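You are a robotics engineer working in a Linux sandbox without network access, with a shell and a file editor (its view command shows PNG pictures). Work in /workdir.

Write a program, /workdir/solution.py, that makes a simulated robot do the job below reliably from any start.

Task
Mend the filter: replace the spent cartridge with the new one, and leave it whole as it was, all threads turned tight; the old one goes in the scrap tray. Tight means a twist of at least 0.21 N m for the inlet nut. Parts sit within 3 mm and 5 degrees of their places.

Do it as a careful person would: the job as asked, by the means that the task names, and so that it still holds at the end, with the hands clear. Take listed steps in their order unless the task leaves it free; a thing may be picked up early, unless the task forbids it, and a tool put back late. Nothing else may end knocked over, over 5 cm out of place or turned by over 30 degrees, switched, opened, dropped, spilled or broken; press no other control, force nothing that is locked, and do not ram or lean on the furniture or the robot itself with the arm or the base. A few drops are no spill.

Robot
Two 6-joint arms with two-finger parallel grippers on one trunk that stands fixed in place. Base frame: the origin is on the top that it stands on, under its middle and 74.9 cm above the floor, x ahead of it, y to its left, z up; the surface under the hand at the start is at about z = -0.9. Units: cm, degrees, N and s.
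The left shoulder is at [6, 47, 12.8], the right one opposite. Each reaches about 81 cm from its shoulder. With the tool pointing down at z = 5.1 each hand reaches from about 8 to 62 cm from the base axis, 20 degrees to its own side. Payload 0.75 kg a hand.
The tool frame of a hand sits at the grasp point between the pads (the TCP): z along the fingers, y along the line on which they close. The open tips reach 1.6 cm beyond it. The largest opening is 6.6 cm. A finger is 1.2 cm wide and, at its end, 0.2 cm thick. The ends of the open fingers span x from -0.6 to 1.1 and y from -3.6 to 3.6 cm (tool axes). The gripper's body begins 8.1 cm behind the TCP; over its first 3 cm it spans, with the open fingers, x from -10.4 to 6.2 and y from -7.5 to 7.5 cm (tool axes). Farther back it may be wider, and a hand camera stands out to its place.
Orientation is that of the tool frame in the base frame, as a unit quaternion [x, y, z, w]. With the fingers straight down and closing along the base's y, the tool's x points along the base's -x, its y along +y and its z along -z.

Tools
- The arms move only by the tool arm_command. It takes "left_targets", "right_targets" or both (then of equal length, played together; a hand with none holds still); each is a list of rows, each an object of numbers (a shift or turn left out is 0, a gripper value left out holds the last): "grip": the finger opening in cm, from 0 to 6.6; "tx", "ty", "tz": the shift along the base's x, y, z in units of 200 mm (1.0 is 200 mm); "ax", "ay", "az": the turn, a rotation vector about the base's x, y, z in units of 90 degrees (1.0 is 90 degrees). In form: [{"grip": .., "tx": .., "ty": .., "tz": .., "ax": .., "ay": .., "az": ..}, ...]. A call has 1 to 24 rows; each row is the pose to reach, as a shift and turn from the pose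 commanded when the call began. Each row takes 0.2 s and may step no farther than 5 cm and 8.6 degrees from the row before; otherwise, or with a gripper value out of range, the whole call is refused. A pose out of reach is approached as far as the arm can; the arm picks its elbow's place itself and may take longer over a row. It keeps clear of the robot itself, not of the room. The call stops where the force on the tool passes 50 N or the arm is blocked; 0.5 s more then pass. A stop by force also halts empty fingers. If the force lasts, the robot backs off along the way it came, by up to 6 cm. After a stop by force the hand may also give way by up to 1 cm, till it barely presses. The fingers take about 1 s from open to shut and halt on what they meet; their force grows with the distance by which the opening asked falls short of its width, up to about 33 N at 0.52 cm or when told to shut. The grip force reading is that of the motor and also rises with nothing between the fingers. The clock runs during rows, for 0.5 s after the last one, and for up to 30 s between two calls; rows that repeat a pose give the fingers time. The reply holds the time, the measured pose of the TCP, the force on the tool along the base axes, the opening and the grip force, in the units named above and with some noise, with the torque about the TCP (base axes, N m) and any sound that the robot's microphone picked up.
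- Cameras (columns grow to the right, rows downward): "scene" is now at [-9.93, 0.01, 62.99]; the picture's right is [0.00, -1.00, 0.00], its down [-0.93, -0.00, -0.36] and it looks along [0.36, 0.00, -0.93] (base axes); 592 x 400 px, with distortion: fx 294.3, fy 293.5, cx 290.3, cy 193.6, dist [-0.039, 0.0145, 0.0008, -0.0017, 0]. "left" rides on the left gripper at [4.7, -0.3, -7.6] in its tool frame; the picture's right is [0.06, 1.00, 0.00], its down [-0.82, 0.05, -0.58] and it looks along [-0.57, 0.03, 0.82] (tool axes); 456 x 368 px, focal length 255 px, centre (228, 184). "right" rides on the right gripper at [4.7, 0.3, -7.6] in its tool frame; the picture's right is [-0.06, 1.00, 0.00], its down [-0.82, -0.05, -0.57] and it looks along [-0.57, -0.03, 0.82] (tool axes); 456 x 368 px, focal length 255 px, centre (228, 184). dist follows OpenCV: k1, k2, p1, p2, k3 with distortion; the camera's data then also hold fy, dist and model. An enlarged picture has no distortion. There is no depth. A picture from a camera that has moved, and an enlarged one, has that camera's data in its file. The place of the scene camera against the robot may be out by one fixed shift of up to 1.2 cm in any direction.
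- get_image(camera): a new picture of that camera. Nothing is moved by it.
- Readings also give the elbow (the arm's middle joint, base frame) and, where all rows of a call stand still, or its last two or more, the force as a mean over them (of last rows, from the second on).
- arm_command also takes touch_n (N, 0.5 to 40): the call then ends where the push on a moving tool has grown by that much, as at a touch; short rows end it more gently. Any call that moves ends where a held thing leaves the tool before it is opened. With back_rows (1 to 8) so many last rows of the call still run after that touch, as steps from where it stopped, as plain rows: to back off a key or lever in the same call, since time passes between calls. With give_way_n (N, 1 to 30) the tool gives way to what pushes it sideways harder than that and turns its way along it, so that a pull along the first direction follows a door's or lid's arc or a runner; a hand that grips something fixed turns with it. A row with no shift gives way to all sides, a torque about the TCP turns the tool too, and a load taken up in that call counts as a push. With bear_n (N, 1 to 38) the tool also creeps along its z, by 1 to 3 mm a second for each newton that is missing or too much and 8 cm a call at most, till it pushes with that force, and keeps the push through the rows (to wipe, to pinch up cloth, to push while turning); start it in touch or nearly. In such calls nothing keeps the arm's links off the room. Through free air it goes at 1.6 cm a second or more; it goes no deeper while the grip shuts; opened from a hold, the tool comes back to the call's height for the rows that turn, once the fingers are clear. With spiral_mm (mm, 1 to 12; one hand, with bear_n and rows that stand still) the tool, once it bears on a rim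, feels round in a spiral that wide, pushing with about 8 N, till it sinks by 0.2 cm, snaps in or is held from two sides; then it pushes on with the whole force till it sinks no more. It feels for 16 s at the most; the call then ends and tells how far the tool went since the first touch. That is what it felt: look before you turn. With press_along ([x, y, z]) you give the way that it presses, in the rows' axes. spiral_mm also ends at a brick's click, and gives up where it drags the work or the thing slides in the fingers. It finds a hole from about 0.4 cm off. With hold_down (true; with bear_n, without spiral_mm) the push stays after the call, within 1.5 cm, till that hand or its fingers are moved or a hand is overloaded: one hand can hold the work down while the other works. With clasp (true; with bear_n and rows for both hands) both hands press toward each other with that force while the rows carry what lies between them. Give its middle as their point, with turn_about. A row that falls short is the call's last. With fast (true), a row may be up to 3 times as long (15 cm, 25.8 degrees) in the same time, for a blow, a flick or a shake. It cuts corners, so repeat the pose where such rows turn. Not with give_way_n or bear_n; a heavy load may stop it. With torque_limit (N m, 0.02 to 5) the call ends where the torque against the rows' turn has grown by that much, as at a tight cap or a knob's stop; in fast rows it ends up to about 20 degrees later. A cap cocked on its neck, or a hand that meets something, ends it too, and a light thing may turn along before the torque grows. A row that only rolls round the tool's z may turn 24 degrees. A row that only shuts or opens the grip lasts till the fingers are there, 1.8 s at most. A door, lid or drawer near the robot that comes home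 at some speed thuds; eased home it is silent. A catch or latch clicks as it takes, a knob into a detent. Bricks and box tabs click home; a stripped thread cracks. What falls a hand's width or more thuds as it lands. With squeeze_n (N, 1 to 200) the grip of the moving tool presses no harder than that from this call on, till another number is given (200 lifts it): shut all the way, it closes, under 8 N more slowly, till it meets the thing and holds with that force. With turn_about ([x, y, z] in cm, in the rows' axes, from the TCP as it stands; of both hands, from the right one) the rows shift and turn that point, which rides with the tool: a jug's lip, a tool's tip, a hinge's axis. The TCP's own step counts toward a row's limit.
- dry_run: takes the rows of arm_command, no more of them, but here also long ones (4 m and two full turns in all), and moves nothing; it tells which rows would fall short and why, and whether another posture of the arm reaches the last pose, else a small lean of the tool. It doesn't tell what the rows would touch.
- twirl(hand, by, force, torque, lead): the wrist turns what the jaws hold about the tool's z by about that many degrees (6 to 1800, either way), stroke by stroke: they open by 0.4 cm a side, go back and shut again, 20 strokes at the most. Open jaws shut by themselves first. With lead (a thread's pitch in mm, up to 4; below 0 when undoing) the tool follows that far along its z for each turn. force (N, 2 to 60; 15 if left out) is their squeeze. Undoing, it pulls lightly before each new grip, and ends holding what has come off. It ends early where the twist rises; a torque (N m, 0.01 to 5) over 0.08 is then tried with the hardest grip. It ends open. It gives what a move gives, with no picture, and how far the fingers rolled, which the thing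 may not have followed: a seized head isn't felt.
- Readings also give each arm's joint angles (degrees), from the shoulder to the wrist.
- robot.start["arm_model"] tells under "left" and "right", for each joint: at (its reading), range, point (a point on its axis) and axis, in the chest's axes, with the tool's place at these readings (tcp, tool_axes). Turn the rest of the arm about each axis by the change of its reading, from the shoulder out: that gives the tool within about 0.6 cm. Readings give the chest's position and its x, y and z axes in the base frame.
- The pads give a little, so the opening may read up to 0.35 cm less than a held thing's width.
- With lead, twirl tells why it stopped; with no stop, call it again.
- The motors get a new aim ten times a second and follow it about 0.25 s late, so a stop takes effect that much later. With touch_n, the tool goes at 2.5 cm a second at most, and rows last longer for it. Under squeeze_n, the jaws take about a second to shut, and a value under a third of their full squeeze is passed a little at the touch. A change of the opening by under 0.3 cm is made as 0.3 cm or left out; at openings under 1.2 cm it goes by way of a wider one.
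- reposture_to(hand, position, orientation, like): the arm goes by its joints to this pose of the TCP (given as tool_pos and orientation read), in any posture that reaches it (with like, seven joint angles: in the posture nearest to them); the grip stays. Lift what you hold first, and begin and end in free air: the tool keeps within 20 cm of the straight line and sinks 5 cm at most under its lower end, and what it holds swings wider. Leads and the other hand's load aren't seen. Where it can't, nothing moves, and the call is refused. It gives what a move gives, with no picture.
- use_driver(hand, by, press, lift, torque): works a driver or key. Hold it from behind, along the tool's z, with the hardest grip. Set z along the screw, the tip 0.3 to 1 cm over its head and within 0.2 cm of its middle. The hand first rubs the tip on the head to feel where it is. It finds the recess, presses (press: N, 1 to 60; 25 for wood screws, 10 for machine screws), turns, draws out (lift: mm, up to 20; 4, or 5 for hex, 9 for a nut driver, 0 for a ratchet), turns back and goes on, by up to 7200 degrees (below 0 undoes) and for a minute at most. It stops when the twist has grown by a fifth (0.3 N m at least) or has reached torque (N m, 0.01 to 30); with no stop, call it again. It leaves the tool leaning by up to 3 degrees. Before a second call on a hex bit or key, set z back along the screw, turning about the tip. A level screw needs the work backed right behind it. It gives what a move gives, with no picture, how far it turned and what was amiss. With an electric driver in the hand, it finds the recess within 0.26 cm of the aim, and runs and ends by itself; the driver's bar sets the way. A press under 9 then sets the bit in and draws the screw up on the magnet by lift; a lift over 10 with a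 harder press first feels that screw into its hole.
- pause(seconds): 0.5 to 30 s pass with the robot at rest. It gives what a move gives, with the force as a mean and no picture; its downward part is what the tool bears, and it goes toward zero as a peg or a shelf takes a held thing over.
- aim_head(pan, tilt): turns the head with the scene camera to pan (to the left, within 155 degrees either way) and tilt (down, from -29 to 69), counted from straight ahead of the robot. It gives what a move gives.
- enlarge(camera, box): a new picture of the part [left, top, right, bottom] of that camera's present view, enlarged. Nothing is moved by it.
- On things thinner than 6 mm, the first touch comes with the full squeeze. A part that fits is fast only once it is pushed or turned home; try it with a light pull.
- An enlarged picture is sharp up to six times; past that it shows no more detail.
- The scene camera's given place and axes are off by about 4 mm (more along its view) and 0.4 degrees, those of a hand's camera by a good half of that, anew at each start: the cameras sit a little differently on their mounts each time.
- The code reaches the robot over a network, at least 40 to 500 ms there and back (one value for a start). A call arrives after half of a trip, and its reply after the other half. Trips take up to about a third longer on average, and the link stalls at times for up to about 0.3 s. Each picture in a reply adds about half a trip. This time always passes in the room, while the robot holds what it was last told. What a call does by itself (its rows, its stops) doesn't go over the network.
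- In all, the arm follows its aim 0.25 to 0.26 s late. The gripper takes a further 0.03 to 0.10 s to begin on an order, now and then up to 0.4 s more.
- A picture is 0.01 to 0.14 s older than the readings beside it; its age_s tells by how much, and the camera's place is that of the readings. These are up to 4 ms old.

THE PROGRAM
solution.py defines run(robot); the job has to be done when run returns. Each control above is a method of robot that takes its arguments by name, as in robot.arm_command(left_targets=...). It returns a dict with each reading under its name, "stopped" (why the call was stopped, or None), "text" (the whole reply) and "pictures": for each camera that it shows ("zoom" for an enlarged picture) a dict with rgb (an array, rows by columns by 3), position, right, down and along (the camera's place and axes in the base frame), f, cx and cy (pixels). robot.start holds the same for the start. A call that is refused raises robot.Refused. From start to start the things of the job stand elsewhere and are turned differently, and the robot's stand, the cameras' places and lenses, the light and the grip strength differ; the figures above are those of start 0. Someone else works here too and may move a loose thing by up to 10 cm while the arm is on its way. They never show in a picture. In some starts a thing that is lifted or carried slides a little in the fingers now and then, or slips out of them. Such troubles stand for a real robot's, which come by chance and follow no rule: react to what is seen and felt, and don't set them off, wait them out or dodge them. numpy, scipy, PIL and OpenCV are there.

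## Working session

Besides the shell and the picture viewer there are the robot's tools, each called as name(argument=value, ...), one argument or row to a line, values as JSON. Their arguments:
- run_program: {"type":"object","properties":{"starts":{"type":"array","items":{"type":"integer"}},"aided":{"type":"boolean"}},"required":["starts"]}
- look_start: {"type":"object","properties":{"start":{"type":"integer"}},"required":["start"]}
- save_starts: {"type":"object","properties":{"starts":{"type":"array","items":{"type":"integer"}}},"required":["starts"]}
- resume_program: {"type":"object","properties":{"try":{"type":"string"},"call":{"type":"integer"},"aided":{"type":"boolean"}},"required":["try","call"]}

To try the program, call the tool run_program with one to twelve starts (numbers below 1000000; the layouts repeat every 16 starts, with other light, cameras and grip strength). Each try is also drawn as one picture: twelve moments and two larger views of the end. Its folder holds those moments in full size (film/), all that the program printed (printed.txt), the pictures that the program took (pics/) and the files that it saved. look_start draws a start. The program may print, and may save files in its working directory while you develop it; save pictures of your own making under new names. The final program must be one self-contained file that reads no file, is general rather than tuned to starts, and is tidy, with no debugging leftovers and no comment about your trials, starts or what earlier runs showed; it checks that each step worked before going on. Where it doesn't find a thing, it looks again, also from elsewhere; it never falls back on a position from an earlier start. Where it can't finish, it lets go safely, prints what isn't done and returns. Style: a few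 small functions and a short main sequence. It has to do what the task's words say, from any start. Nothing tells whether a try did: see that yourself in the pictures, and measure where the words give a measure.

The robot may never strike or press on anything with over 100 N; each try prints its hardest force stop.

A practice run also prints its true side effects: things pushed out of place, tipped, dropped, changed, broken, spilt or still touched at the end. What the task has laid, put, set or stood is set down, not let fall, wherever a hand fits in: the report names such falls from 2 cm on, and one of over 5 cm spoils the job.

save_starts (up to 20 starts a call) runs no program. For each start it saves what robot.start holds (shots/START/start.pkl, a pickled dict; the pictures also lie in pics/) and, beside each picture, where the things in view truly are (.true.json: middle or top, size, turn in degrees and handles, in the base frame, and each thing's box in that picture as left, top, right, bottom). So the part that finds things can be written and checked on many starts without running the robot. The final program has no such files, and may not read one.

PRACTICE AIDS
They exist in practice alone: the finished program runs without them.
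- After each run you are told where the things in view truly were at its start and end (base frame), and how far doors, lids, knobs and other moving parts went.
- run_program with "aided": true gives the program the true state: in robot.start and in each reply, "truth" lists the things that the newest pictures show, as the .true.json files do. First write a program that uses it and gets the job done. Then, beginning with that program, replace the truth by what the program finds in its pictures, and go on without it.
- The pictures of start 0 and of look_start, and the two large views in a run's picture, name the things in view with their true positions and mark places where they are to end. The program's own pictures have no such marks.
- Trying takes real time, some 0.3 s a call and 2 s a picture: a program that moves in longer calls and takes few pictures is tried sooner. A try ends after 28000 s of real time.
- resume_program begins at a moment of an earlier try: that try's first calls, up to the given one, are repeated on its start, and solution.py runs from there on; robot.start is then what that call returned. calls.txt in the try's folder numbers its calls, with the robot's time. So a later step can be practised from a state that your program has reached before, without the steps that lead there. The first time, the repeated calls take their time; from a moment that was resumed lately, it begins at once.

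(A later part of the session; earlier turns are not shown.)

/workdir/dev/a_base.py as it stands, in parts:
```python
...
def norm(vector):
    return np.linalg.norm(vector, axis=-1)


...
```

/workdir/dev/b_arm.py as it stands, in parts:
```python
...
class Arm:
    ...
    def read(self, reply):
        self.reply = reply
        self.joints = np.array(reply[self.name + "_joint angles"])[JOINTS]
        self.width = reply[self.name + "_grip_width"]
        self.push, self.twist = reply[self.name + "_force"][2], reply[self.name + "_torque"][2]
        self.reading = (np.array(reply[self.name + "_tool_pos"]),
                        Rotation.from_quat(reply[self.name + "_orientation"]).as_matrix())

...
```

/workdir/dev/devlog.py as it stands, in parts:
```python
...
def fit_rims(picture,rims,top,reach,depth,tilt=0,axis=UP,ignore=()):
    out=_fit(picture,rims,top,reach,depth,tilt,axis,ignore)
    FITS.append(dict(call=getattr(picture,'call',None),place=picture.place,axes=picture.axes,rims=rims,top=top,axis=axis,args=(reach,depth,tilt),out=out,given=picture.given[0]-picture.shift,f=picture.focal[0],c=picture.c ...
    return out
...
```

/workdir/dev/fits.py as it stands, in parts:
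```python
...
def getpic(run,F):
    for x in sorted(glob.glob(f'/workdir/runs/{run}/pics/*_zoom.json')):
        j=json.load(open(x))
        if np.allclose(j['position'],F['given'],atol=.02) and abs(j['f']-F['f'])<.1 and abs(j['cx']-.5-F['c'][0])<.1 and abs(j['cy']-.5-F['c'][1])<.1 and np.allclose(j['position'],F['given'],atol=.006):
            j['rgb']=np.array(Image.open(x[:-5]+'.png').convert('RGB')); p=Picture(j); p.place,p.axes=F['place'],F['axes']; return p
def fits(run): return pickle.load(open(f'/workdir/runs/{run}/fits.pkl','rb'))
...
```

```bash
cd /workdir/dev; cat g_job.py
```

```text
# ---------------------------------------------------------------- the job

SPIGOT = [(0.99, -0.075), (0.913, 0), (0.67, 0), (0.595, -0.075)]
DISC = [(2.1, -0.05), (1.85, 0), (0.87, 0), (0.6, 0)]
DOME = [(0.62, 0), (2.5, -0.53), (2.53, -8.9)]
ROD = 13.9       # height of the filter's rod over the table
SEEN = 0.45      # the least score of a part's circles in a picture that shows it
TIGHT = 0.45     # N m of twist for the nut, as read with the wrist's friction
SPREAD = np.array([1.0, 0.4, 0.4, 2.5, 2.5, 2.5, 0.2, 0.2, 0.2, 0.2, 0.2, 0.2])   # of an arm's errors
ASIDE, TRAY, FILTER = "set aside", "put in the scrap tray", "fitted to the filter"


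class Job:
    def __init__(self, robot):
        self.robot, self.random = robot, np.random.default_rng(0)
        self.arms = [Arm(robot, "left"), Arm(robot, "right")]
        self.nut = Part("inlet nut", SPIGOT, 1.5, 2.42, 15.35, 0.45, 0.35, colour=yellowness)
        self.housing = Part("housing", DOME, 2.53, 8.9, 12.85, 1.7, 1.2)
        self.pile = Part("pile of rings", DISC + [(2.1, -3.9)], 2.1, 3.9, 12.2, 1.8, 0.35)
        self.spent = Part("spent cartridge", DISC + [(2.1, -3.55)], 2.1, 3.55, 8.3, 0.9, None, (0, 12, 24, 36))
        self.new = Part("new cartridge", DISC + [(2.1, -3.55)], 2.1, 3.55, 8.3, 0.9, 0.8, (0, 12, 24, 36), blueness)
        self.room = Room([self.nut, self.housing, self.pile, self.spent, self.new])
        self.shift = np.zeros(3)      # of the scene camera from its given place
        self.worker = None            # the arm that works on the filter

    # ---- finding things

    def scene(self, pan=0):
        """A picture of the scene camera, with the hands out of its way."""
        self.clear_away()
        self.robot.aim_head(pan=pan, tilt=69)
        return Picture(self.robot.get_image(camera="scene")["pictures"]["scene"], shift=self.shift)

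    def sightings(self, near):
        """Pictures from more and more places: from the head first, then from the hands over this place."""
        for pan in (0, 60, -60):
            yield self.scene(pan)
        for arm in sorted(self.arms, key=lambda arm: not arm.calibrated) if self.worker else []:
            self.clear_away()
            for pose in self.views(arm, np.r_[near[:2], self.room.table + 13], 4):
                self.go(arm, pose)
                yield Picture(self.robot.get_image(camera=arm.name)["pictures"][arm.name], arm)

    def seek(self, name, near, find):
        """Looks from one place after another till a picture shows the thing."""
        if not any(find(picture) for picture in self.sightings(near)):
            raise Trouble(f"the {name} is nowhere to be seen")

    def spot(self, picture, part, height):
        """The part's top as this picture's camera sees it: where it was, near there, or where its colour is."""
        room, guesses = self.room, []
        if part.top is not None:
            guesses += [(part.top, 1.2), (np.r_[part.top[:2], height], 11)]
        if part.colour:
            pixels = peaks(cv2.GaussianBlur(part.colour(picture.rgb), (0, 0), 4), 3)
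            guesses += [(guess, 2.5) for guess in picture.points(pixels, height)] if len(pixels) else []
        others = [other.top for other in room.parts if other is not part and other.top is not None]
        others += [] if room.rod is None else [np.r_[room.rod[:2], room.table + 5]]
        for guess, reach in guesses:
            zoom = picture.enlarge(self.robot, guess[None], reach + 3.5)
            alike = [top for top in others if not (room.on_rod(top) and room.on_rod(guess))]
            top, _, quality = fit_rims(zoom, part.rims, guess, reach, 0.045 * norm(guess - zoom.place), ignore=alike)
            note("spot", part.name, reach, top, top - guess, quality)
            if guess is part.top and quality > SEEN:
                return top
            if quality > 1.5 * SEEN and (not self.worker or room.distance(picture.level(top, height), [part, "tray"]) > -0.5):
                return top
        return None

    def locate(self, picture, part):
        """Updates the part's place if the picture shows it elsewhere; tells whether it shows it at all."""
        height = self.room.table + part.height
        top = self.spot(picture, part, height)
        if top is None:
            return False
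        if self.room.on_rod(top):
            part.top = np.r_[self.room.rod[:2], max(top[2], part.seat[2])]
        elif part.top is None or norm(picture.level(top, part.top[2]) - part.top) > 0.9:
            part.top = picture.level(top, height)
            note("LOCATED", part.name, part.top)
        return True

    def locate_tray(self, picture):
        tray = find_tray(picture, self.room.table)
        self.room.tray = tray or self.room.tray
        return tray is not None

    def survey(self):
        """Finds the tray and the loose parts anew."""
        scene = self.scene()
        self.locate_tray(scene)
        for part in self.room.parts:
            if not self.room.on_rod(part.top) and all(arm.load is not part for arm in self.arms):
                self.locate(scene, part)

    def chart(self, nut_top, scale):
        """Sets out the room from the place and the size of the nut on the whole filter."""
        room, scene = self.room, self.scene()
        for part in room.parts:
            part.resize(scale)
        room.table = nut_top[2] - self.nut.level
        room.rod = np.r_[nut_top[:2], room.table + ROD * scale]
        for part in room.parts:
            part.seat = np.r_[nut_top[:2], room.table + part.level]
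            part.top = None if part is self.new else part.seat
        room.leaflet, room.bare = find_leaflet(scene, room.table), bare_table(scene, room.table)
        self.locate_tray(scene)
        note("chart", scale, self.shift, room.table, room.tray and room.tray[0])

    def locate_filter(self, scene):
        """Finds the filter by its nut, and calibrates the nearer arm and the scene camera on it."""
        nut, height = self.nut, self.room.table + self.nut.level
        seen = self.spot(scene, nut, height)
        if seen is None:
            return False
        self.chart(scene.level(seen, height), nut.scale)
        arm = min(self.arms, key=lambda arm: norm(arm.shoulder - seen))
        try:
            scale = self.calibrate(arm, nut, 0.8)
        except Missed:
            return False
        self.worker, self.shift = arm, nut.top - scene.place - (seen - scene.place) * scale / nut.scale
        self.chart(nut.top, scale)
        return True

    def views(self, arm, point, count):
        """Free poses, as unlike as can be and the farthest first, from which the hand camera sees the point."""
        views = self.random.uniform([-3, -1.5, 4, -100, -18, -16], [0, 1.5, 11, 100, 36, 16], (1500, 6))
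        poses = np.column_stack([np.tile(point, (len(views), 1)), views[:, 3:]])
        poses[:, :3] -= (arm.axes_at(poses) @ views[:, :3, None])[..., 0]
        gap = self.room.clearance(arm, poses)
        free = gap > np.clip(np.sort(gap)[-100], 1, 3)
        note("views", free.sum(), np.sort(gap)[-100])
        if free.sum() < count:
            return []
        marks, poses = views[free] * [3, 3, 4, 0.3, 1, 1], poses[free]
        chosen = [np.argmin(norm(marks - [0, 0, 44, 0, 0, 0]))]
        while len(chosen) < count:
            chosen.append(norm(marks[:, None] - marks[chosen]).min(1).argmax())
        return poses[chosen[:1] + sorted(chosen[1:], key=lambda index: -marks[index, 2])]

    def calibrate(self, arm, part, doubt):
        """Finds the arm's errors and the part's place from many views of its top; gives the part's scale."""
        guess, values, pictures, seen = part.top, np.r_[arm.errors, part.top, part.scale], [], []

        def measure(picture, reach):
            top, _, quality = fit_rims(picture, part.model[0] * values[15], values[12:15], reach, reach)
            note("view", top - values[12:15], quality)
            return (top - picture.place) @ picture.axes / values[15], quality

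        def misses(values):
            for picture in pictures:
                picture.calibrate(values[:12])
            thought = np.array([(values[12:15] - picture.place) @ picture.axes for picture in pictures])
            scales = norm(thought) / norm(np.array(seen))
            grown = (guess[2] - self.room.table) * (values[15] / part.scale - 1) * UP
            return np.r_[(thought / scales[:, None] - seen).ravel() / 0.015, (scales / values[15] - 1) / 0.005,
                         values[:12] / SPREAD, (values[12:15] - guess - grown) / doubt, (values[15] - part.scale) / 0.04]

        for number, pose in enumerate(self.views(arm, guess, 12)):
            if number > 2 * len(pictures) + 1:
                break
            self.go(arm, pose)
            reach = 3.2 if len(pictures) < 4 else 1.5
            picture = arm.snap(part.ends(values[12:15]), part.rims[:, 0].max() + reach)
            sight, quality = measure(picture, reach)
            if quality > SEEN:
                pictures.append(picture)
                seen.append(sight)
                values = least_squares(misses, values, loss="soft_l1", f_scale=3).x
                arm.adopt(values[:12])
        if len(pictures) >= 8:
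            seen[:] = [measure(picture, 0.4)[0] for picture in pictures]
            values = least_squares(misses, values, loss="cauchy", f_scale=3).x
            note("calibrate", arm.name, values, "\n   ", norm(misses(values)[:3 * len(seen)].reshape(-1, 3)))
            if np.sort(norm(misses(values)[:3 * len(seen)].reshape(-1, 3)))[7] < 4:
                arm.adopt(values[:12])
                part.top, arm.calibrated = values[12:15], True
                return values[15]
        arm.adopt(np.zeros(12))
        raise Missed(f"the views of the {part.name} do not agree")

    def look(self, arm, part, reach=1.2, depth=0.8):
        """Finds the part's top with the hand camera."""
        picture = arm.snap(part.ends(part.top), part.rims[:, 0].max() + reach + 0.3)
        top, _, quality = fit_rims(picture, part.rims, part.top, reach, depth)
        note("look", part.name, top, top - part.top, quality)
        if quality < SEEN:
            raise Missed(f"the {part.name} is not where it was")
        part.top = top

    def look_in_hand(self, arm):
        """Finds how the held part sits in the fingers; tells how far it has slid out since the last look."""
        part, (place, R) = arm.load, arm.frame()
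        top, axis = arm.held_top(), R @ arm.held[1]
        picture = arm.snap(part.ends(top, axis), part.rims[:, 0].max() + 1.2)
        fits = [fit_rims(picture, part.rims, top - slide * axis, reach, 1.5 * reach, tilt, axis)
                for slide, reach, tilt in ((0, 0.4, 6), (1.2, 1.2, 12))]
        now, axis_now, quality = max(fits, key=lambda fit: fit[2])
        note("in hand", part.name, (now - top) @ R, np.degrees((axis_now - axis) @ R), quality, rim_scores(picture, edge_field(picture), part.rims[-1:], now[None], axis_now[None], 72), arm.width)
        if quality < SEEN:
            return np.inf
        arm.held = (now - place) @ R, axis_now @ R
        return (top - now) @ axis

    # ---- taking and putting

    def go(self, arm, pose):
        arm.move(*self.room.route(arm, pose), step=2 if arm.load else 3)

    def clear_away(self, but=None):
        for arm in self.arms:
            if arm is not but and norm(arm.pose[:3] - arm.home[:3]) > 5:
                self.go(arm, arm.home)

    def draw_up(self, arm, height):
        """Raises the open fingers over this height, and over the rod where they are at it."""
        over_rod = norm(arm.pose[:2] - self.room.rod[:2]) < 4
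        height = max(height + 2.5, self.room.rod[2] + 1 if over_rod else 0) + TIP
        arm.move(arm.pose + max(height - arm.pose[2], 0) * RISE, step=1.5)
        arm.grip(OPEN)

    def sweep(self, arm, pose, skip):
        """The widest range of rolls that is free at this pose."""
        rolls = np.arange(-150, 151, 10.0)
        poses = np.tile(pose, (len(rolls), 1))
        poses[:, 3] = rolls
        gap = self.room.clearance(arm, poses, skip, 5)
        labels, _ = ndimage.label(gap >= min(2.7, np.sort(gap)[-10]))
        free = rolls[labels == 1 + np.bincount(labels)[1:].argmax()]
        note("sweep", free[0], free[-1], gap.min())
        return free[0], free[-1]

    def close_on(self, arm, part):
        place, R = arm.frame()
        arm.grip(0)
        note("grasp", part.name, arm.where() - arm.pose, arm.width, 2 * part.radius)
        if abs(arm.width + 0.15 - 2 * part.radius) > 0.5:
            raise Missed(f"the fingers did not close on the {part.name}")
        arm.held = (part.top - place) @ R, UP @ R

    def take(self, arm, part, pose):
        """Comes down on the part, takes it and lifts it free."""
        room = self.room
        self.clear_away(but=arm)
        if not arm.calibrated:
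            self.calibrate(arm, part, 0.4)
        on_rod = room.on_rod(part.top)
        above = max(part.depth + 2.5, room.rod[2] - pose[2] + 1 if on_rod else 0) + TIP
        screwed = part is self.nut and on_rod
        if screwed:
            pose[3], end = self.sweep(arm, pose, room.around(part.top))
        self.go(arm, pose + above * RISE)
        self.look(arm, part)
        pose = np.r_[part.top - part.depth * UP, pose[3:]]
        arm.move(pose + (above - 1) * RISE, pose, step=1.5)
        arm.settle(0.06 if screwed else 0.15)
        self.close_on(arm, part)
        if screwed:
            self.unscrew(arm, pose[3], end)
        self.lift(arm, part)

    def lift(self, arm, part):
        """Lifts the part a little and then free; puts it back if it has slid in the fingers."""
        pose, origin = arm.pose, part.top
        arm.load, part.top = part, None
        arm.move(pose + 3 * RISE, step=0.6)
        if not part.slack or self.look_in_hand(arm) < part.slack:
            return arm.move(pose + self.room.rise(part, origin) * RISE, step=1)
        arm.move(pose + 2.6 * RISE, free=False)
        arm.lower(pose[2])
        arm.grip(2 * part.radius + 1.4)
        arm.load, part.top = None, origin
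        if part is self.pile and not self.room.on_rod(origin):
            self.square_up(arm, part, pose)
        raise Missed(f"the {part.name} slid in the fingers")

    def square_up(self, arm, part, pose):
        """Squeezes a pile from all sides, so that its rings line up."""
        for roll in np.clip(pose[3] + np.array([0, 80, 0, -60]), *self.sweep(arm, pose, [part])):
            arm.move(np.r_[pose[:3], roll, pose[4:]])
            arm.grip(0)
            arm.grip(2 * part.radius + 1.4)

    def release(self, arm, part):
        part.top, arm.load = arm.held_top(), None
        arm.grip(2 * part.radius + 1.4)
        self.draw_up(arm, part.top[2])
        self.look(arm, part)

    def set_down(self, arm, put):
        """Stands the held part on the table or in the tray."""
        part = arm.load
        top = put[:3] + part.depth * UP
        self.go(arm, arm.pose_for(top + 5 * UP, put[3]))
        unsure = self.look_in_hand(arm) == np.inf
        pose = arm.pose_for(top, put[3])
        arm.move(pose + (4.2 if unsure or self.room.in_tray(top) else 1) * RISE, step=1.5)
        if not arm.lower(pose[2] - 2) or arm.height() > pose[2] + (3 if unsure else 1.5):
            raise Missed(f"the {part.name} did not come to stand where it should")
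        note("down", part.name, arm.where() - pose)
        self.release(arm, part)

    def thread(self, arm, roll, deep):
        """Lowers the held part over the rod till its top rests this deep, feeling round where it catches."""
        part, rod = arm.load, self.room.rod
        back = (arm.shoulder - rod) * [1, 1, 0]
        self.go(arm, arm.pose_for(rod + 4 * back / norm(back) + (part.height + 2.5) * UP, roll))
        if self.look_in_hand(arm) == np.inf:
            raise Missed(f"the {part.name} does not sit right in the fingers")
        meets = self.pile.top[2] if part is self.housing else rod[2]
        pose = arm.pose_for(np.r_[rod[:2], meets + part.height + 0.6], roll)
        arm.move(arm.pose_for(rod + (part.height + 2) * UP, roll), pose, step=1)
        arm.settle()
        tries = 0
        while tries < 14 and arm.lower(arm.pose_for(part.seat, roll)[2] - 1):
            note("thread", part.name, arm.where() - pose, arm.held_top()[2] - deep)
            if arm.held_top()[2] < deep:
                return
            if arm.height() < pose[2] - 1.1:
                pose, tries = np.r_[pose[:2], arm.height() + 0.6, pose[3:]], 0
            tries += 1
            arm.move(arm.pose + 0.5 * RISE, free=False)
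            beside = pose + np.r_[turn(137 * tries * UP) @ [0.09 * tries ** 0.5, 0, 0], 0, 0, 0]
            arm.move(beside + 0.2 * RISE, beside - 0.1 * RISE, free=False)
        raise Missed(f"the {part.name} does not go down to its place")

    def fit(self, arm, roll):
        """Puts the held part in its place in the filter."""
        part, room = arm.load, self.room
        if part is self.nut:
            end, roll = self.sweep(arm, arm.pose_for(part.seat, 0), room.around(part.seat))
            self.thread(arm, roll, room.rod[2] + part.height + 0.4)
            self.screw(arm, roll, end)
        else:
            self.thread(arm, roll, part.seat[2] + 0.45)
        self.release(arm, part)
        note("seated", part.name, part.top - part.seat)
        if part.top[2] > part.seat[2] + 0.3:
            raise Missed(f"the {part.name} stands too high in the filter")

    # ---- the nut

    def regrip(self, arm, roll):
        """Lets go of the nut, rolls back and takes it anew at the height where it now is."""
        nut = self.nut
        nut.top, arm.load = arm.held_top(), None
        arm.ease()
        arm.grip(2 * nut.radius + 1.4)
        arm.roll(roll, 22)
        self.look(arm, nut, 0.5, 0.6)
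        arm.move(np.r_[self.room.rod[:2], nut.top[2] - nut.depth, roll, 0, 0])
        arm.settle()
        self.close_on(arm, nut)

    def unscrew(self, arm, start, end):
        """Undoes the nut stroke by stroke, till it follows a light pull."""
        for _ in range(int(4000 / (end - start))):
            arm.roll(end)
            if arm.pull():
                return
            self.regrip(arm, start)
        raise Missed("the nut does not come off")

    def screw(self, arm, start, end):
        """Turns the nut down stroke by stroke, and then tight in small steps."""
        if norm(arm.pose[4:]) > 1.5 or norm(arm.held[0][:2]) > 0.15:
            self.regrip(arm, start)
        for _ in range(int(4500 / (start - end))):
            arm.move(arm.pose - 0.25 * RISE, free=False)
            free = True
            while free and arm.pose[3] > end:
                free = arm.roll(max(end, arm.pose[3] - 115), 5, torque_limit=0.22) and arm.twist < 0.25
                note("wind", arm.pose[3], arm.push, arm.twist)
            self.regrip(arm, start)
            twists = []
            while not free and len(twists) < 16 and max(twists, default=0) < TIGHT:
                arm.roll(arm.pose[3] - 2.5)
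                twists.append(arm.twist)
            if twists and twists[-1] > 0.75 * TIGHT:
                note("tight", np.array(twists))
                return
        raise Missed("the nut does not get tight")

    # ---- planning

    def plan(self, part, goal):
        """The arm and its poses to take and to put the part, and whether that is the goal or a stop on the way."""
        room, options = self.room, []
        arms = self.arms if len(part.tilts) > 1 else [self.worker]
        spots, crowding = room.spots(part)
        stops = {arm: room.holds(arm, part, spots, 30) for arm in arms}
        ends, onward = {}, np.maximum(norm(spots - self.worker.shoulder) - norm(room.rod - self.worker.shoulder), 0) / 4
        if goal != ASIDE:
            top = part.seat if goal == FILTER else room.tray[0] + part.height * UP
            ends = {arm: room.holds(arm, part, [top]) for arm in (arms if goal == TRAY else [self.worker])}
            onward = 5 + np.min([(stops[arm][1] + cost).min(0) for arm, (_, cost) in ends.items()], 0)
        for arm in arms:
            picks, first = room.holds(arm, part, [part.top])
            choices = [(stops[arm][0], stops[arm][1] + crowding + onward, goal == ASIDE)]
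            for puts, cost, final in choices + ([(*ends[arm], True)] if arm in ends else []):
                tilt, index = np.unravel_index((first + cost).argmin(), cost.shape)
                options.append(((first + cost).min(), arm, picks[tilt, 0], puts[tilt, index], final))
        best = min(options, key=lambda option: option[0])
        note("plan", part.name, np.array([option[0] for option in options]), best[1].name, *best[2:])
        if best[0] == np.inf:
            raise Trouble(f"no hand can get at the {part.name}")
        return best[1:]

    def back_off(self):
        """Raises the hands from where a step went amiss, and takes note of a part that has left the fingers."""
        for arm in self.arms:
            part = arm.load
            if part and arm.width < 2 * part.radius - 1:
                top = arm.held_top()
                arm.load, part.top = None, part.seat if self.room.on_rod(top) else np.r_[top[:2], self.room.table + part.height]
            if arm.load:
                arm.move(arm.pose + max(self.room.rise(part, arm.held_top()), 0) * RISE, step=1)
            elif norm(arm.pose[:3] - arm.home[:3]) > 5:
                arm.grip(OPEN)
                self.draw_up(arm, min(arm.pose[2] + 2, self.nut.seat[2] + 1))

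    def empty_hands(self):
        for arm in self.arms:
            if arm.load:
                spots, crowding = self.room.spots(arm.load)
                puts, cost = self.room.holds(arm, arm.load, spots, 30)
                tilt = np.abs(np.array(arm.load.tilts) - arm.pose_for(spots[0], 0)[4]).argmin()
                self.set_down(arm, puts[tilt, (cost[tilt] + crowding).argmin()])

    def bring(self, part, goal):
        """Carries the part to its goal, and begins anew where that goes amiss."""
        miss = None
        for _ in range(7):
            try:
                if miss:
                    self.back_off()
                self.survey()
                self.empty_hands()
                if miss or part.top is None:
                    self.seek(part.name, self.room.rod if part.top is None else part.top, lambda picture: self.locate(picture, part))
                if goal == TRAY and self.room.tray is None:
                    self.seek("scrap tray", -self.room.rod, self.locate_tray)
                if goal == TRAY and self.room.in_tray(part.top) or goal == ASIDE and not self.room.on_rod(part.top):
                    return
                miss = None
                arm, pick, put, final = self.plan(part, goal)
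                self.take(arm, part, pick)
                if final and goal == FILTER:
                    return self.fit(arm, put[3])
                self.set_down(arm, put)
                if final:
                    return
            except Missed as error:
                miss = error
                note("MISSED", miss)
        raise Trouble(miss or f"the {part.name} is out of reach")

    def give_up(self):
        """Sets down what the hands hold and takes them out of the way."""
        for step in (self.back_off, self.empty_hands, self.clear_away):
            try:
                step()
            except (Trouble, self.robot.Refused) as trouble:
                print(f"While letting go, {trouble}.")


def run(robot):
    job = Job(robot)
    steps = [(job.nut, ASIDE), (job.housing, ASIDE), (job.pile, ASIDE), (job.spent, TRAY), (job.new, FILTER),
             (job.pile, FILTER), (job.housing, FILTER), (job.nut, FILTER), (job.spent, TRAY)]
    try:
        for arm in job.arms:
            arm.start_out()
        job.seek("filter", None, job.locate_filter)
        while steps:
            job.bring(*steps[0])
            steps.pop(0)
        print("The filter is mended.")
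    except (Trouble, robot.Refused) as trouble:
        print(f"Stopped, as {trouble}. Not done:", "; ".join(f"{part.name} {goal}" for part, goal in steps[:-1] or steps))
        job.give_up()
```

```bash
cd /workdir/dev; cat c_pic.py d_rim.py e_scene.py f_room.py devlog.py
```

```text
# ---------------------------------------------------------------- pictures

EVEN = np.array([0.75487767, 0.56984029, 0.41421356, 0.30277564, 0.14005494, 0.61803399])   # strides that fill a box evenly


class Picture:
    """A picture with its camera's true place; that of a hand camera follows the arm's calibration."""

    def __init__(self, data, arm=None, shift=0):
        self.rgb = data["rgb"].astype(np.float32)
        self.size = np.array(self.rgb.shape[1::-1])
        self.focal = np.array([data["f"], data.get("fy", data["f"])])
        self.centre = np.array([data["cx"], data["cy"]]) - 0.5
        self.dist = np.array(data.get("dist", np.zeros(5)), float)
        axes = np.column_stack([data["right"], data["down"], data["along"]])
        self.place, self.axes = self.given = np.array(data["position"]) + shift, Rotation.from_matrix(axes).as_matrix()
        self.arm, self.shift = arm, shift
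        if arm:
            self.joints = arm.joints
            self.calibrate(arm.errors)

    def calibrate(self, errors):
        place, R = self.arm.correct(self.joints, *self.given, errors[:6])
        self.place, self.axes = place + R @ errors[6:9], R @ turn(errors[9:12])

    def pixels(self, points):
        local = (points - self.place) @ self.axes
        flat = np.clip(local[..., :2] / np.maximum(local[..., 2:], 1e-3), -2, 2)
        if self.dist.any():
            x, y = flat[..., 0], flat[..., 1]
            k1, k2, p1, p2, k3 = self.dist
            r2 = x * x + y * y
            radial = 1 + r2 * (k1 + r2 * (k2 + r2 * k3))
            flat = np.stack([x * radial + 2 * p1 * x * y + p2 * (r2 + 2 * x * x),
                             y * radial + 2 * p2 * x * y + p1 * (r2 + 2 * y * y)], -1)
        return flat * self.focal + self.centre

    def points(self, pixels, height):
        """Where these pixels' rays meet the level plane at this height."""
        flat = (np.reshape(pixels, (-1, 1, 2)) - self.centre) / self.focal
        flat = cv2.undistortPoints(flat, np.eye(3), self.dist)[:, 0]
        rays = np.column_stack([flat, np.ones(len(flat))]) @ self.axes.T
        return self.place + rays * (height - self.place[2]) / np.minimum(rays[:, 2:], -1e-3)

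    def level(self, point, height):
        """Where the line of sight to the point meets the level plane at this height."""
        return self.place + (point - self.place) * (height - self.place[2]) / (point[2] - self.place[2])

    def sample(self, image, points):
        """The values of an image of this size where the points show; 0 outside."""
        pixels = self.pixels(points).astype(np.float32)
        values = cv2.remap(image, pixels.reshape(len(pixels), -1, 2), None, cv2.INTER_LINEAR)
        return values.reshape(pixels.shape[:-1] + image.shape[2:])

    def enlarge(self, robot, points, radius):
        """A new picture from the same camera, enlarged on balls round the points."""
        pixels, radii = self.pixels(points), self.focal * radius / norm(points - self.place)[:, None]
        low, high = (pixels - radii).min(0), (pixels + radii).max(0)
        half = self.size / 2 * min(1, ((high - low) / self.size).max())
        middle = np.clip((low + high) / 2, half, self.size - half)
        box = np.r_[middle - half, middle + half].round(1).tolist()
        reply = robot.enlarge(camera=self.arm.name if self.arm else "scene", box=box)
        return Picture(reply["pictures"]["zoom"], self.arm, self.shift)


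def search(score, first, steps, rounds=13):
    """Best of a score over the box from -1 to 1 in each dimension, by breeding random trials."""
    random = np.random.default_rng(0)
    trials = (np.arange(first)[:, None] * EVEN[:len(steps)] + 0.5) % 1 * 2 - 1
    for number in range(rounds):
        scores = np.concatenate([score(some, number) for some in np.array_split(trials, len(trials) // 2000 + 1)])
        shrink = 0.8 ** number
        best = np.argsort(-scores)[:int(60 * shrink) + 4]
        winner, trials = trials[best[0]], np.resize(trials[best], (300, len(steps)))
        trials[len(best):] += random.normal(size=trials[len(best):].shape) * np.minimum(steps, 0.5) * shrink
        trials = np.clip(trials, -1, 1)
    return winner, scores[best[0]]


def peaks(image, count):
    """Pixels of the highest local maxima."""
    rows, columns = np.nonzero((image == ndimage.maximum_filter(image, 21)) & (image > 0))
    order = np.argsort(-image[rows, columns])[:count]
    return np.column_stack([columns, rows])[order]


def edge_field(picture):
    """Edge strength, evened out over the picture, times the cosine and sine of twice its direction."""
    smooth = cv2.GaussianBlur(np.sqrt(picture.rgb + 4), (0, 0), 0.8)
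    slope = (cv2.Scharr(smooth, -1, 1, 0) + 1j * cv2.Scharr(smooth, -1, 0, 1)) / 32
    power = (np.abs(slope) ** 2).sum(-1)
    field = (slope ** 2).sum(-1) / np.sqrt((power + 0.01) * (cv2.GaussianBlur(power, (0, 0), 4) + 0.02))
    return np.dstack([field.real, field.imag]).astype(np.float32)


def rim_scores(picture, field, rims, tops, axes, count):
    """How well the edges follow these circles, for each top centre and axis; low circles count where they show."""
    angles = np.linspace(0, 2 * np.pi, count, endpoint=False)[:, None]
    u, v = across(axes)
    outward = u[:, None] * np.cos(angles) + v[:, None] * np.sin(angles)
    points = (tops[:, None, None] + rims[:, 0, None, None] * outward[:, None]
              + rims[:, 1, None, None] * axes[:, None, None])
    pixels = picture.pixels(points).astype(np.float32)
    along = (np.roll(pixels, 1, 2) - np.roll(pixels, -1, 2)) @ [1, 1j]
    seen = cv2.remap(field, pixels.reshape(len(tops), -1, 2), None, cv2.INTER_LINEAR).reshape(pixels.shape) @ [1, -1j]
    fit = -np.real(seen * along ** 2) / (np.abs(along) ** 2 + 1e-9)
    facing = ((picture.place - points.mean(0)) * outward[0]).sum(-1) > 0
    return fit[:, facing | (rims[:, 1:] > -1)].mean(-1)


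def fit_rims(picture, rims, top, reach, depth, tilt=0, axis=UP, ignore=()):
    """Top centre, axis and score of a round part, sought within a reach sideways, a depth and a tilt."""
    distance = norm(top - picture.place)
    shifts = np.vstack([np.array(across(axis)) * reach, (top - picture.place) / distance * depth])
    tilts = np.array(across(axis)) * np.radians(tilt)
    field, per_cm = edge_field(picture), picture.focal[0] / distance
    for point in ignore:
        cv2.circle(field, picture.pixels(point).astype(int).tolist(), int(2.4 * per_cm), (0, 0), -1)
    fields = [cv2.GaussianBlur(field, (0, 0), blur * per_cm) for blur in (0.05, 0.02)] + [field]

    def frames(trials):
        axes = axis + trials[:, 3:] @ tilts
        return top + trials[:, :3] @ shifts, axes / norm(axes)[:, None]

    def score(trials, number):
        return rim_scores(picture, fields[min(number // 3, 2)], rims, *frames(trials), 32 if number < 6 else 72)

    steps = np.array([0.05, 0.05, 0.025 * distance, 3, 3]) / np.maximum([reach, reach, depth, tilt, tilt], 1e-3)
    best, quality = search(score, int(np.clip(900 * reach ** 2, 1500, 40000)), steps)
    tops, axes = frames(best[None])
    return tops[0], axes[0], quality


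# ---------------------------------------------------------------- the scene camera

def yellowness(rgb):
    """How much more yellow each pixel is than its surroundings."""
    red, green, blue = cv2.GaussianBlur(rgb, (0, 0), 0.7).transpose(2, 0, 1)
    yellow = cv2.morphologyEx((np.minimum(red, green) - blue) / (red + 30), cv2.MORPH_TOPHAT, np.ones((11, 11)))
    return yellow * np.clip((green - blue) / (green + 10) - 0.3, 0, 0.35)


def blueness(rgb):
    red, green, blue = cv2.GaussianBlur(rgb, (0, 0), 1.5).transpose(2, 0, 1)
    return np.clip((blue - np.maximum(red, 0.8 * green)) / (blue + 30) - 0.2, 0, 0.2)


def find_leaflet(scene, table):
    """Middle of the leaflet's bottom edge, the way into it and half its width."""
    light = np.log(scene.rgb[..., 2] + 20)
    paper = cv2.morphologyEx(light, cv2.MORPH_CLOSE, np.ones((7, 7)))
    ink = np.minimum(cv2.blur(1.0 * ((paper - light > 0.15) & (paper > np.percentile(paper, 65))), (15, 15)), 0.1)
    middle = scene.points(peaks(cv2.GaussianBlur(ink, (0, 0), 40, borderType=cv2.BORDER_CONSTANT), 1), table + 12)[0]

    def edges(trials):
        yaw = np.arctan2(middle[1], middle[0]) + 0.9 * trials[:, 0]
        into = np.column_stack([np.cos(yaw), np.sin(yaw), 0 * yaw])
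        foot = middle - 12 * UP + into * (10 * trials[:, 1:2] - 5) + np.cross(UP, into) * 12 * trials[:, 2:3]
        return foot, into, 21 + 3 * trials[:, 3]

    def score(trials, _):
        foot, into, half = edges(trials)
        line = foot[:, None] + np.cross(UP, into)[:, None] * (half[:, None] * np.linspace(-1, 1, 60))[..., None]
        steps = [scene.sample(paper, line + d * into[:, None]) - scene.sample(paper, line - d * into[:, None])
                 for d in (0.5, 1.5, 3)]
        return half * (np.clip(steps, -0.05, 0.25).mean((0, 2)) - 0.08)

    return [value[0] for value in edges(search(score, 4000, [0.05, 0.1, 0.15, 0.3])[0][None])]


def find_tray(picture, table):
    """Middle of the tray's floor, its axes and half its width; None if it does not show whole."""
    red, green, blue = cv2.GaussianBlur(picture.rgb, (0, 0), 0.7).transpose(2, 0, 1)
    labels, count = ndimage.label((red > 2.1 * green + 8) & (red > 1.8 * blue))
    if not count:
        return None
    pixels = np.argwhere(labels == 1 + np.argmax(np.bincount(labels.ravel())[1:]))[:, ::-1]
    middle, size, angle = cv2.minAreaRect(picture.points(pixels, table + 3)[:, :2].astype(np.float32))
    return (np.r_[middle, table + 0.4], turn(UP * angle), max(size) / 2) if min(size) > 10.5 else None


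def bare_table(scene, table):
    """Places on the table, 2 cm apart, and how far it is bare round each of them."""
    line = np.arange(-40, 40, 0.5)
    cells = np.stack(np.meshgrid(line, line, [table], indexing="ij"), -1)[:, :, 0]
    light = np.log(scene.sample(cv2.GaussianBlur(scene.rgb, (0, 0), 2), cells) + 15)
    slope = norm(np.concatenate(np.gradient(light - 0.7 * light.mean(-1, keepdims=True), axis=(0, 1)), -1))
    middle = (np.abs(cells[..., 0] - 10) < 9) & (np.abs(cells[..., 1]) < 30)
    labels, _ = ndimage.label(ndimage.binary_opening(slope < 0.014 + np.percentile(slope[middle], 20), iterations=2))
    space = ndimage.distance_transform_edt(np.isin(labels, labels[middle & (labels > 0)]))[::4, ::4] * 0.5
    return cells[::4, ::4][space > 2.4], space[space > 2.4]


# ---------------------------------------------------------------- the room

HAND = np.array([[0, 6.2, -9.2, 1.9], [0, -6.2, -9.2, 1.9], [0, 3.3, -9.2, 2.2], [0, -3.3, -9.2, 2.2],
                 [0, 0, -10.5, 2.6], [5.1, 0, -8.3, 1.4], [-8.6, 0, -11.8, 3], [-5, 0, -13, 2.2],
                 [0, 0, -13, 3.4], [0, 0, -17, 3.6], [0, 0, -20.5, 3.8]])     # balls: x, y, z, radius
FINGER = np.array([[0, 0.2, 1, 0.7], [0, 0.6, -1.5, 1.3], [1, 1, -5.3, 1.8], [-1, 1, -5.3, 1.8]])
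WRIST, BONE = 20.0, 30.3      # lengths from the TCP to the wrist, and of the upper arm and forearm


class Part:
    """A round part: the circles [radius, height] that show on it, its size, and where its top is."""

    def __init__(self, name, rims, radius, height, level, depth, slack, tilts=(0,), colour=None):
        self.name, self.colour = name, colour
        self.model = np.array(rims, float), radius, height, level     # level: of its top in the filter
        self.depth, self.tilts = depth, tilts     # how far under its top the TCP goes, and at which tilts
        self.slack = slack                        # how far it may slide in the fingers
        self.top = self.seat = None               # where its top is, and where it belongs
        self.resize(1.03)

    def resize(self, scale):
        self.scale = scale
        self.rims, self.radius, self.height, self.level = (value * scale for value in self.model)

    def ends(self, top, axis=UP):
        """The middles of its highest and its lowest circle."""
        return np.array([top, top + self.rims[:, 1].min() * axis])


class Room:
    """What stands on the table, and how well a hand keeps clear of it."""

    def __init__(self, parts):
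        self.parts = parts
        self.table, self.rod, self.leaflet, self.tray, self.bare = -0.5, None, None, None, None

    def on_rod(self, top):
        return top is not None and norm(top[:2] - self.rod[:2]) < 1.5 and top[2] > self.table + 6

    def in_tray(self, top):
        return self.tray is not None and np.abs((top - self.tray[0]) @ self.tray[1][:, :2]).max() < self.tray[2] - 1.5

    def around(self, top):
        """The things that a hand has to come close to in order to hold a part here."""
        if self.on_rod(top):
            return ["filter"] + [part for part in self.parts if self.on_rod(part.top)]
        return ["tray"] if self.in_tray(top) else []

    def rise(self, part, top):
        """How far a part has to be lifted from here to be free."""
        return self.rod[2] - top[2] + part.height + 2.5 if self.on_rod(top) else 5

    def distance(self, points, skip=()):
        """How far the points are from everything but the table and the things to skip."""
        posts = [(0, 0, 5.4, 5.5), (0, 0, 4.0, 8.6), (6, 47, 9, 15), (6, -47, 9, 15)]
        posts += [(*part.top[:2], part.radius, part.top[2]) for part in self.parts
                  if part.top is not None and part not in skip]
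        if "filter" not in skip:
            posts += [(*self.rod[:2], radius, top) for radius, top in
                      ((5.8, self.table + 2.4), (2.7, self.table + 5), (0.6, self.rod[2]))]
        x, y, z = np.moveaxis(points, -1, 0)
        gaps = [np.hypot((x - 0.5) * 0.949 + (z - 9) * 0.315, y) - 1.8]      # the mast
        for px, py, radius, top in posts:
            out, over = np.hypot(x - px, y - py) - radius, z - top
            gaps.append(np.where((out > 0) & (over > 0), np.hypot(out, over), np.maximum(out, over)))
        foot, into, half = self.leaflet
        deep, high = (points - foot) @ into, z - self.table
        gaps.append(np.max([0.32 * high - 0.947 * deep, deep - 21, high - 28.5,
                            np.abs((points - foot) @ np.cross(UP, into)) - half], 0) - 0.5)
        if self.tray is not None and "tray" not in skip:
            middle, axes, half = self.tray
            gaps.append(np.maximum(np.abs((points - middle) @ axes[:, :2]).max(-1) - half, high - 3.8))
        return np.min(gaps, 0)

    def clearance(self, arm, poses, skip=(), width=OPEN):
        """How far the arm keeps from the things and from the ends of its reach, at each pose."""
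        finger = FINGER + [0, width / 2, 0, 0]
        balls = np.vstack([HAND, finger, finger * [1, -1, 1, 1]])
        R = arm.axes_at(poses)
        points = poses[:, None, :3] + balls[:, :3] @ R.transpose(0, 2, 1)
        wrist = poses[:, :3] - WRIST * R[:, :, 2]
        span = wrist - arm.shoulder
        length = norm(span)[:, None]
        lift = UP - span * span[:, 2:] / length ** 2
        elbow = span / 2 + lift / norm(lift)[:, None] * np.sqrt(np.maximum(BONE ** 2 - length ** 2 / 4, 0))
        bend = np.degrees(np.arccos(np.clip(((span - elbow) * R[:, :, 2]).sum(-1) / BONE, -1, 1)))
        forearm = np.stack([wrist + (elbow - span) * share for share in (0.2, 0.4, 0.6)], 1)
        gaps = self.distance(np.hstack([points, forearm]), skip) - np.r_[balls[:, 3], 4.7, 3.6, 3.3]
        outward = (elbow * span / norm(span[:, :2])[:, None])[:, :2].sum(-1)
        return np.min([gaps.min(-1), (points[..., 2] - balls[:, 3]).min(-1) - self.table + 3,
                       2 * (59.5 - length[:, 0]), outward + 15, (bend - 12) / 4, (122 - bend) / 2], 0) - arm.caution

    def route(self, arm, goal):
        """Poses that lead the hand, with the part that it holds, clear of everything to the goal."""
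        start, load = arm.pose, arm.load
        hang = load.height + arm.held[0][2] if load else TIP

        def corners(trials):
            poses = np.tile([start, start, goal, goal], (len(trials), 1, 1))
            poses[:, 1:3, :3] += trials.reshape(-1, 2, 3) * [14, 14, 12] + [0, 0, 8]
            return poses

        def gaps(paths):
            shares = np.linspace(0, 1, 8)[:, None]
            poses = (paths[:, :-1, None] * (1 - shares) + paths[:, 1:, None] * shares).reshape(-1, 6)
            gap = np.minimum(self.clearance(arm, poses, (), arm.width), poses[:, 2] - hang - self.table)
            if load:
                body = poses[:, None, :3] + np.linspace(0.7 * load.radius - hang, 0, 3)[:, None] * UP
                gap = np.minimum(gap, self.distance(body).min(-1) - 1.1 * load.radius)
            return gap.reshape(len(paths), -1)

        def score(trials, _):
            paths = corners(trials)
            return -norm(np.diff(paths[..., :3], axis=1)).sum(-1) - 3 * (np.maximum(3 - gaps(paths), 0) ** 2).sum(-1)

        straight = gaps(np.linspace(start, goal, 4)[None])[0]
        ends = min(straight[0], straight[-1])
        if straight.min() > (2.5 if norm(goal[:3] - start[:3]) > 8 else min(2.5, ends - 0.3)):
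            return [goal]
        path = corners(search(score, 400, [0.3] * 6, 7)[0][None])
        note("route", path[0, 1, :3] - start[:3], path[0, 2, :3] - goal[:3], ends, straight.min(), gaps(path).min())
        if gaps(path).min() < min(ends - 0.5, 0.2):
            raise Missed(f"the {arm.name} hand has no free way to {np.round(goal[:3], 1)}")
        return list(path[0, 1:])

    def holds(self, arm, part, tops, spacing=15):
        """For each tilt and each place of the part's top, the best pose to hold and lift it there, and its cost."""
        rolls = np.arange(-150, 151, spacing)
        poses = np.zeros((len(part.tilts), len(tops), len(rolls), 6))
        poses[..., :3], poses[..., 3] = (np.array(tops) - part.depth * UP)[:, None], rolls
        poses[..., 4] = np.reshape(part.tilts, (-1, 1, 1))
        rise, skip = (self.rise(part, tops[0]), self.around(tops[0])) if len(tops) == 1 else (5, [])
        gap = np.min([self.clearance(arm, poses.reshape(-1, 6) + height * RISE, [part, *skip], 2 * part.radius + 1.5)
                      for height in np.linspace(0, rise, int(rise / 4) + 1)], 0).reshape(poses.shape[:3])
        cost = np.maximum(3.5 - gap, 0) ** 2 + 30 * np.maximum(0.8 - gap, 0) + (rolls / 70) ** 2 + (poses[..., 4] / 15) ** 2
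        cost[gap < -0.3] = np.inf
        return np.take_along_axis(poses, cost.argmin(2)[..., None, None], 2)[:, :, 0], cost.min(2)

    def spots(self, part):
        """Where the part's top could be with the part set aside, and how crowded or far each of these places is."""
        places, space = self.bare
        gap, away = self.distance(places + UP, [part]) - part.radius, norm((places - self.rod)[:, :2])
        cost = np.maximum(7 - gap, 0) ** 2 / 4 + np.maximum(8 - space, 0) ** 2 / 6 + away / 10 + np.maximum(16 - away, 0) / 2
        good = (gap > 1.5) & (away < 36)
        return np.c_[places[good, :2], np.full(good.sum(), self.table + part.height)], cost[good]




import pickle, time, traceback
np.set_printoptions(precision=2, suppress=True, linewidth=200)
NOTES=[]; SPY=None
def note(*a):
    line=f"[{len(SPY.log) if SPY else 0}] "+' '.join(f"{x:.2f}" if isinstance(x,(float,np.floating)) else str(x) for x in a)
    NOTES.append(line)
class Spy:
    def __init__(s,robot):
        s._r=robot; s.start=robot.start; s.Refused=robot.Refused; s.log=[]; s.truth={}
        for t in robot.start.get('truth',[]): s.truth[t['name']]=t
    def __getattr__(s,name):
        f=getattr(s._r,name)
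        def g(**kw):
            r=f(**kw)
            for t in r.get('truth',[]): s.truth[t['name']]=t
            s.log.append((name,kw,{k:(v if k!='pictures' else {c:{a:b for a,b in p.items() if a!='rgb'} for c,p in v.items()}) for k,v in r.items()}))
            if r.get('stopped'): note('STOPPED',r['stopped'])
            if 'heard' in r.get('text',''): note('SOUND',[l for l in r['text'].split('\n') if 'heard' in l])
            return r
        return g
FITS=[]
_fit=fit_rims
def fit_rims(picture,rims,top,reach,depth,tilt=0,axis=UP,ignore=()):
    out=_fit(picture,rims,top,reach,depth,tilt,axis,ignore)
    FITS.append(dict(call=getattr(picture,'call',None),place=picture.place,axes=picture.axes,rims=rims,top=top,axis=axis,args=(reach,depth,tilt),out=out,given=picture.given[0]-picture.shift,f=picture.focal[0],c=picture.centre))
    return out
_pinit=Picture.__init__
def _init(self,data,arm=None,shift=0):
    _pinit(self,data,arm,shift); self.call=len(SPY.log) if SPY else 0
Picture.__init__=_init
JOB=[]
_jinit=Job.__init__
def _ji(self,robot):
    _jinit(self,robot); JOB.append(self)
Job.__init__=_ji
_run=run
def run(robot):
    global SPY
    NOTES.clear(); FITS.clear(); JOB.clear()
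    SPY=Spy(robot); t=time.process_time()
    try: _run(SPY)
    except Exception:
        note(traceback.format_exc()); print(traceback.format_exc().strip().split('\n')[-1][-200:])
    finally:
        note('cpu',time.process_time()-t)
        open('notes.txt','w').write('\n'.join(NOTES)+'\n')
        pickle.dump(({k:v for k,v in SPY.start.items() if k!='pictures'},SPY.log),open('log.pkl','wb'))
        pickle.dump(FITS,open('fits.pkl','wb'))
```

```bash
cd /workdir/dev; cat t14.py ed.py nq.sh nv.sh fits.py; ls /workdir; ls /workdir/runs 2>/dev/null | tail; nproc; df -h /workdir
```

```text
from fits import *
DISC = [(2.1, -0.05), (1.85, 0), (0.87, 0), (0.6, 0)]
M={'old':DISC+[(2.1,-3.55)],'band':DISC+[(2.05,-1.05),(2.05,-2.28),(2.1,-3.55)],'band2':DISC+[(2.05,-1.05),(2.05,-2.28),(2.1,-3.55),(2.1,-3.55)]}
for run in sorted(os.listdir('../runs')):
    if not '027'<=run[:3]<='031' or not os.path.exists(f'../runs/{run}/fits.pkl'): continue
    notes=open(f'../runs/{run}/notes.txt').read()
    for Fi in fits(run):
        for name in ('new','spent'):
          if f"[{Fi['call']}] in hand {name}" in notes and Fi['args'][2]==6 and Fi['out'][2]<1.05:
            p=getpic(run,Fi)
            if p is None: continue
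            s=Fi['rims'][0,0]/2.1; line=f"{run} {Fi['call']} {name} cos {(p.place-Fi['top'])@Fi['axis']/norm(p.place-Fi['top']):.2f}"
            for k,m in M.items():
                t,a,q=fit_rims(p,np.array(m)*s,Fi['top'],.4,.6,6,Fi['axis'])
                q2=fit_rims(p,np.array(m)*s,Fi['top']-1.2*Fi['axis'],1.2,1.8,12,Fi['axis'])[2]
                line+=f" | {norm(t-Fi['top']):.2f} {np.degrees(norm(a-Fi['axis'])):.1f} {q:.2f} {q2:.2f}"
            print(line)
class F:
    def __init__(s,n): s.n='/workdir/dev/'+n; s.s=open(s.n).read()
    def __enter__(s): return s
    def __call__(s,a,b):
        assert s.s.count(a)==1,(a,s.s.count(a)); s.s=s.s.replace(a,b)
    def __exit__(s,t,*a):
        if t is None: open(s.n,'w').write(s.s)
# notes without the step lists
grep -v -e ' low ' -e ' route ' -e ' wind ' /workdir/runs/$1/notes.txt | cut -c1-${2:-170} | sed 's/  */ /g; s/\[ /[/g; s/ \]/]/g'
# compact view of a run's notes
cut -c1-${2:-190} /workdir/runs/$1/notes.txt | sed 's/  */ /g; s/\[ /[/g; s/ \]/]/g' | awk '/ low /{printf "%s/%s ",$3+0,$4+0; p=1; next} / wind /{printf "w%s/%s/%s ",$3+0,$4+0,$5+0; p=1; next}{if(p)print ""; p=0; print}'
"""python3 fits.py RUN [calls...] : overlays of the rim fits"""
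from off import *
G=load_code('a_base','b_arm','c_pic','d_rim'); globals().update(G)
def getpic(run,F):
    for x in sorted(glob.glob(f'/workdir/runs/{run}/pics/*_zoom.json')):
        j=json.load(open(x))
        if np.allclose(j['position'],F['given'],atol=.02) and abs(j['f']-F['f'])<.1 and abs(j['cx']-.5-F['c'][0])<.1 and abs(j['cy']-.5-F['c'][1])<.1 and np.allclose(j['position'],F['given'],atol=.006):
            j['rgb']=np.array(Image.open(x[:-5]+'.png').convert('RGB')); p=Picture(j); p.place,p.axes=F['place'],F['axes']; return p
def fits(run): return pickle.load(open(f'/workdir/runs/{run}/fits.pkl','rb'))
if __name__=='__main__':
    run=sys.argv[1]; calls=[int(a) for a in sys.argv[2:]]; ims=[]
    for F in fits(run):
        if calls and F['call'] not in calls: continue
        p=getpic(run,F)
        if p is None: print('no pic',F['call']); continue
        ims.append(draw(G,p,F['rims'],F['out'][0],F['out'][1],1,txt=f"{F['call']} {F['out'][2]:.2f}"))
    sheet(ims,4)
dev
pics
runs
shots
solution.py
start0
028_start46
028_start47
029_start50
029_start56
029_start60
029_start62
030_start60
031_start57
031_start60
031_start76
2
Filesystem      Size  Used Avail Use% Mounted on
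/dev/vda        252G  2.3G   79G   3% /
```

```bash
cd /workdir/dev; cat > t15.py <<'E'
from fits import *
import time
for run in sorted(os.listdir('../runs')):
    if not '027'<=run[:3]<='031' or not os.path.exists(f'../runs/{run}/fits.pkl'): continue
    notes=open(f'../runs/{run}/notes.txt').read()
    for Fi in fits(run):
        for name in ('new','spent','housing','pile','inlet'):
          if f"[{Fi['call']}] in hand {name}" in notes and Fi['args'][2]==6:
            p=getpic(run,Fi)
            if p is None: continue
            line=f"{run} {Fi['call']} {name} cos {(p.place-Fi['top'])@Fi['axis']/norm(p.place-Fi['top']):.2f}"
            qs=[]
            for slide,reach,tilt in ((0,.12,1.5),(0,.4,6),(1.2,1.2,12)):
                t,a,q=fit_rims(p,Fi['rims'],Fi['top']-slide*Fi['axis'],reach,1.5*reach,tilt,Fi['axis'])
                line+=f" | {norm(t-Fi['top']):.2f} {np.degrees(norm(a-Fi['axis'])):.1f} {q:.2f}"; qs.append(q)
            if qs[0]>max(qs[1:])+0.02 or max(qs)<0.8: print(line)
E
time python3 t15.py
```

```text
027_start32 233 spent cos 0.51 | 0.24 1.2 0.14 | 0.88 2.7 0.32 | 3.01 12.2 0.40
027_start32 265 spent cos 0.49 | 0.09 1.5 0.41 | 0.11 0.9 0.53 | 2.76 13.8 0.46
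027_start34 232 spent cos 0.47 | 0.32 1.6 0.30 | 0.25 2.0 0.46 | 3.31 12.9 0.47
027_start34 270 spent cos 0.46 | 0.32 1.8 0.20 | 0.31 6.2 0.40 | 3.28 12.8 0.46
027_start34 308 spent cos 0.45 | 0.06 2.1 0.28 | 0.17 0.6 0.51 | 3.11 12.4 0.45
027_start34 596 inlet cos 0.85 | 0.15 2.0 -0.02 | 0.55 6.0 0.08 | 1.57 15.2 0.21
027_start36 234 spent cos 0.68 | 0.14 1.9 0.53 | 0.33 1.9 0.66 | 0.16 3.3 0.55
029_start60 368 new cos 0.52 | 0.17 2.1 0.30 | 0.41 5.0 0.63 | 1.84 13.2 0.50
031_start60 571 new cos 0.46 | 0.15 2.0 0.35 | 0.19 6.9 0.41 | 2.63 11.3 0.41
031_start76 383 new cos 0.25 | 0.25 2.1 0.48 | 0.64 6.4 0.62 | 2.59 16.4 0.69
031_start76 418 new cos 0.26 | 0.31 1.6 0.39 | 0.88 7.2 0.62 | 3.19 5.3 0.47
031_start76 582 new cos 0.46 | 0.31 1.9 0.30 | 0.27 6.6 0.72 | 2.62 16.4 0.53
real	1m32.173s
user	1m17.777s
sys	0m8.988s
```

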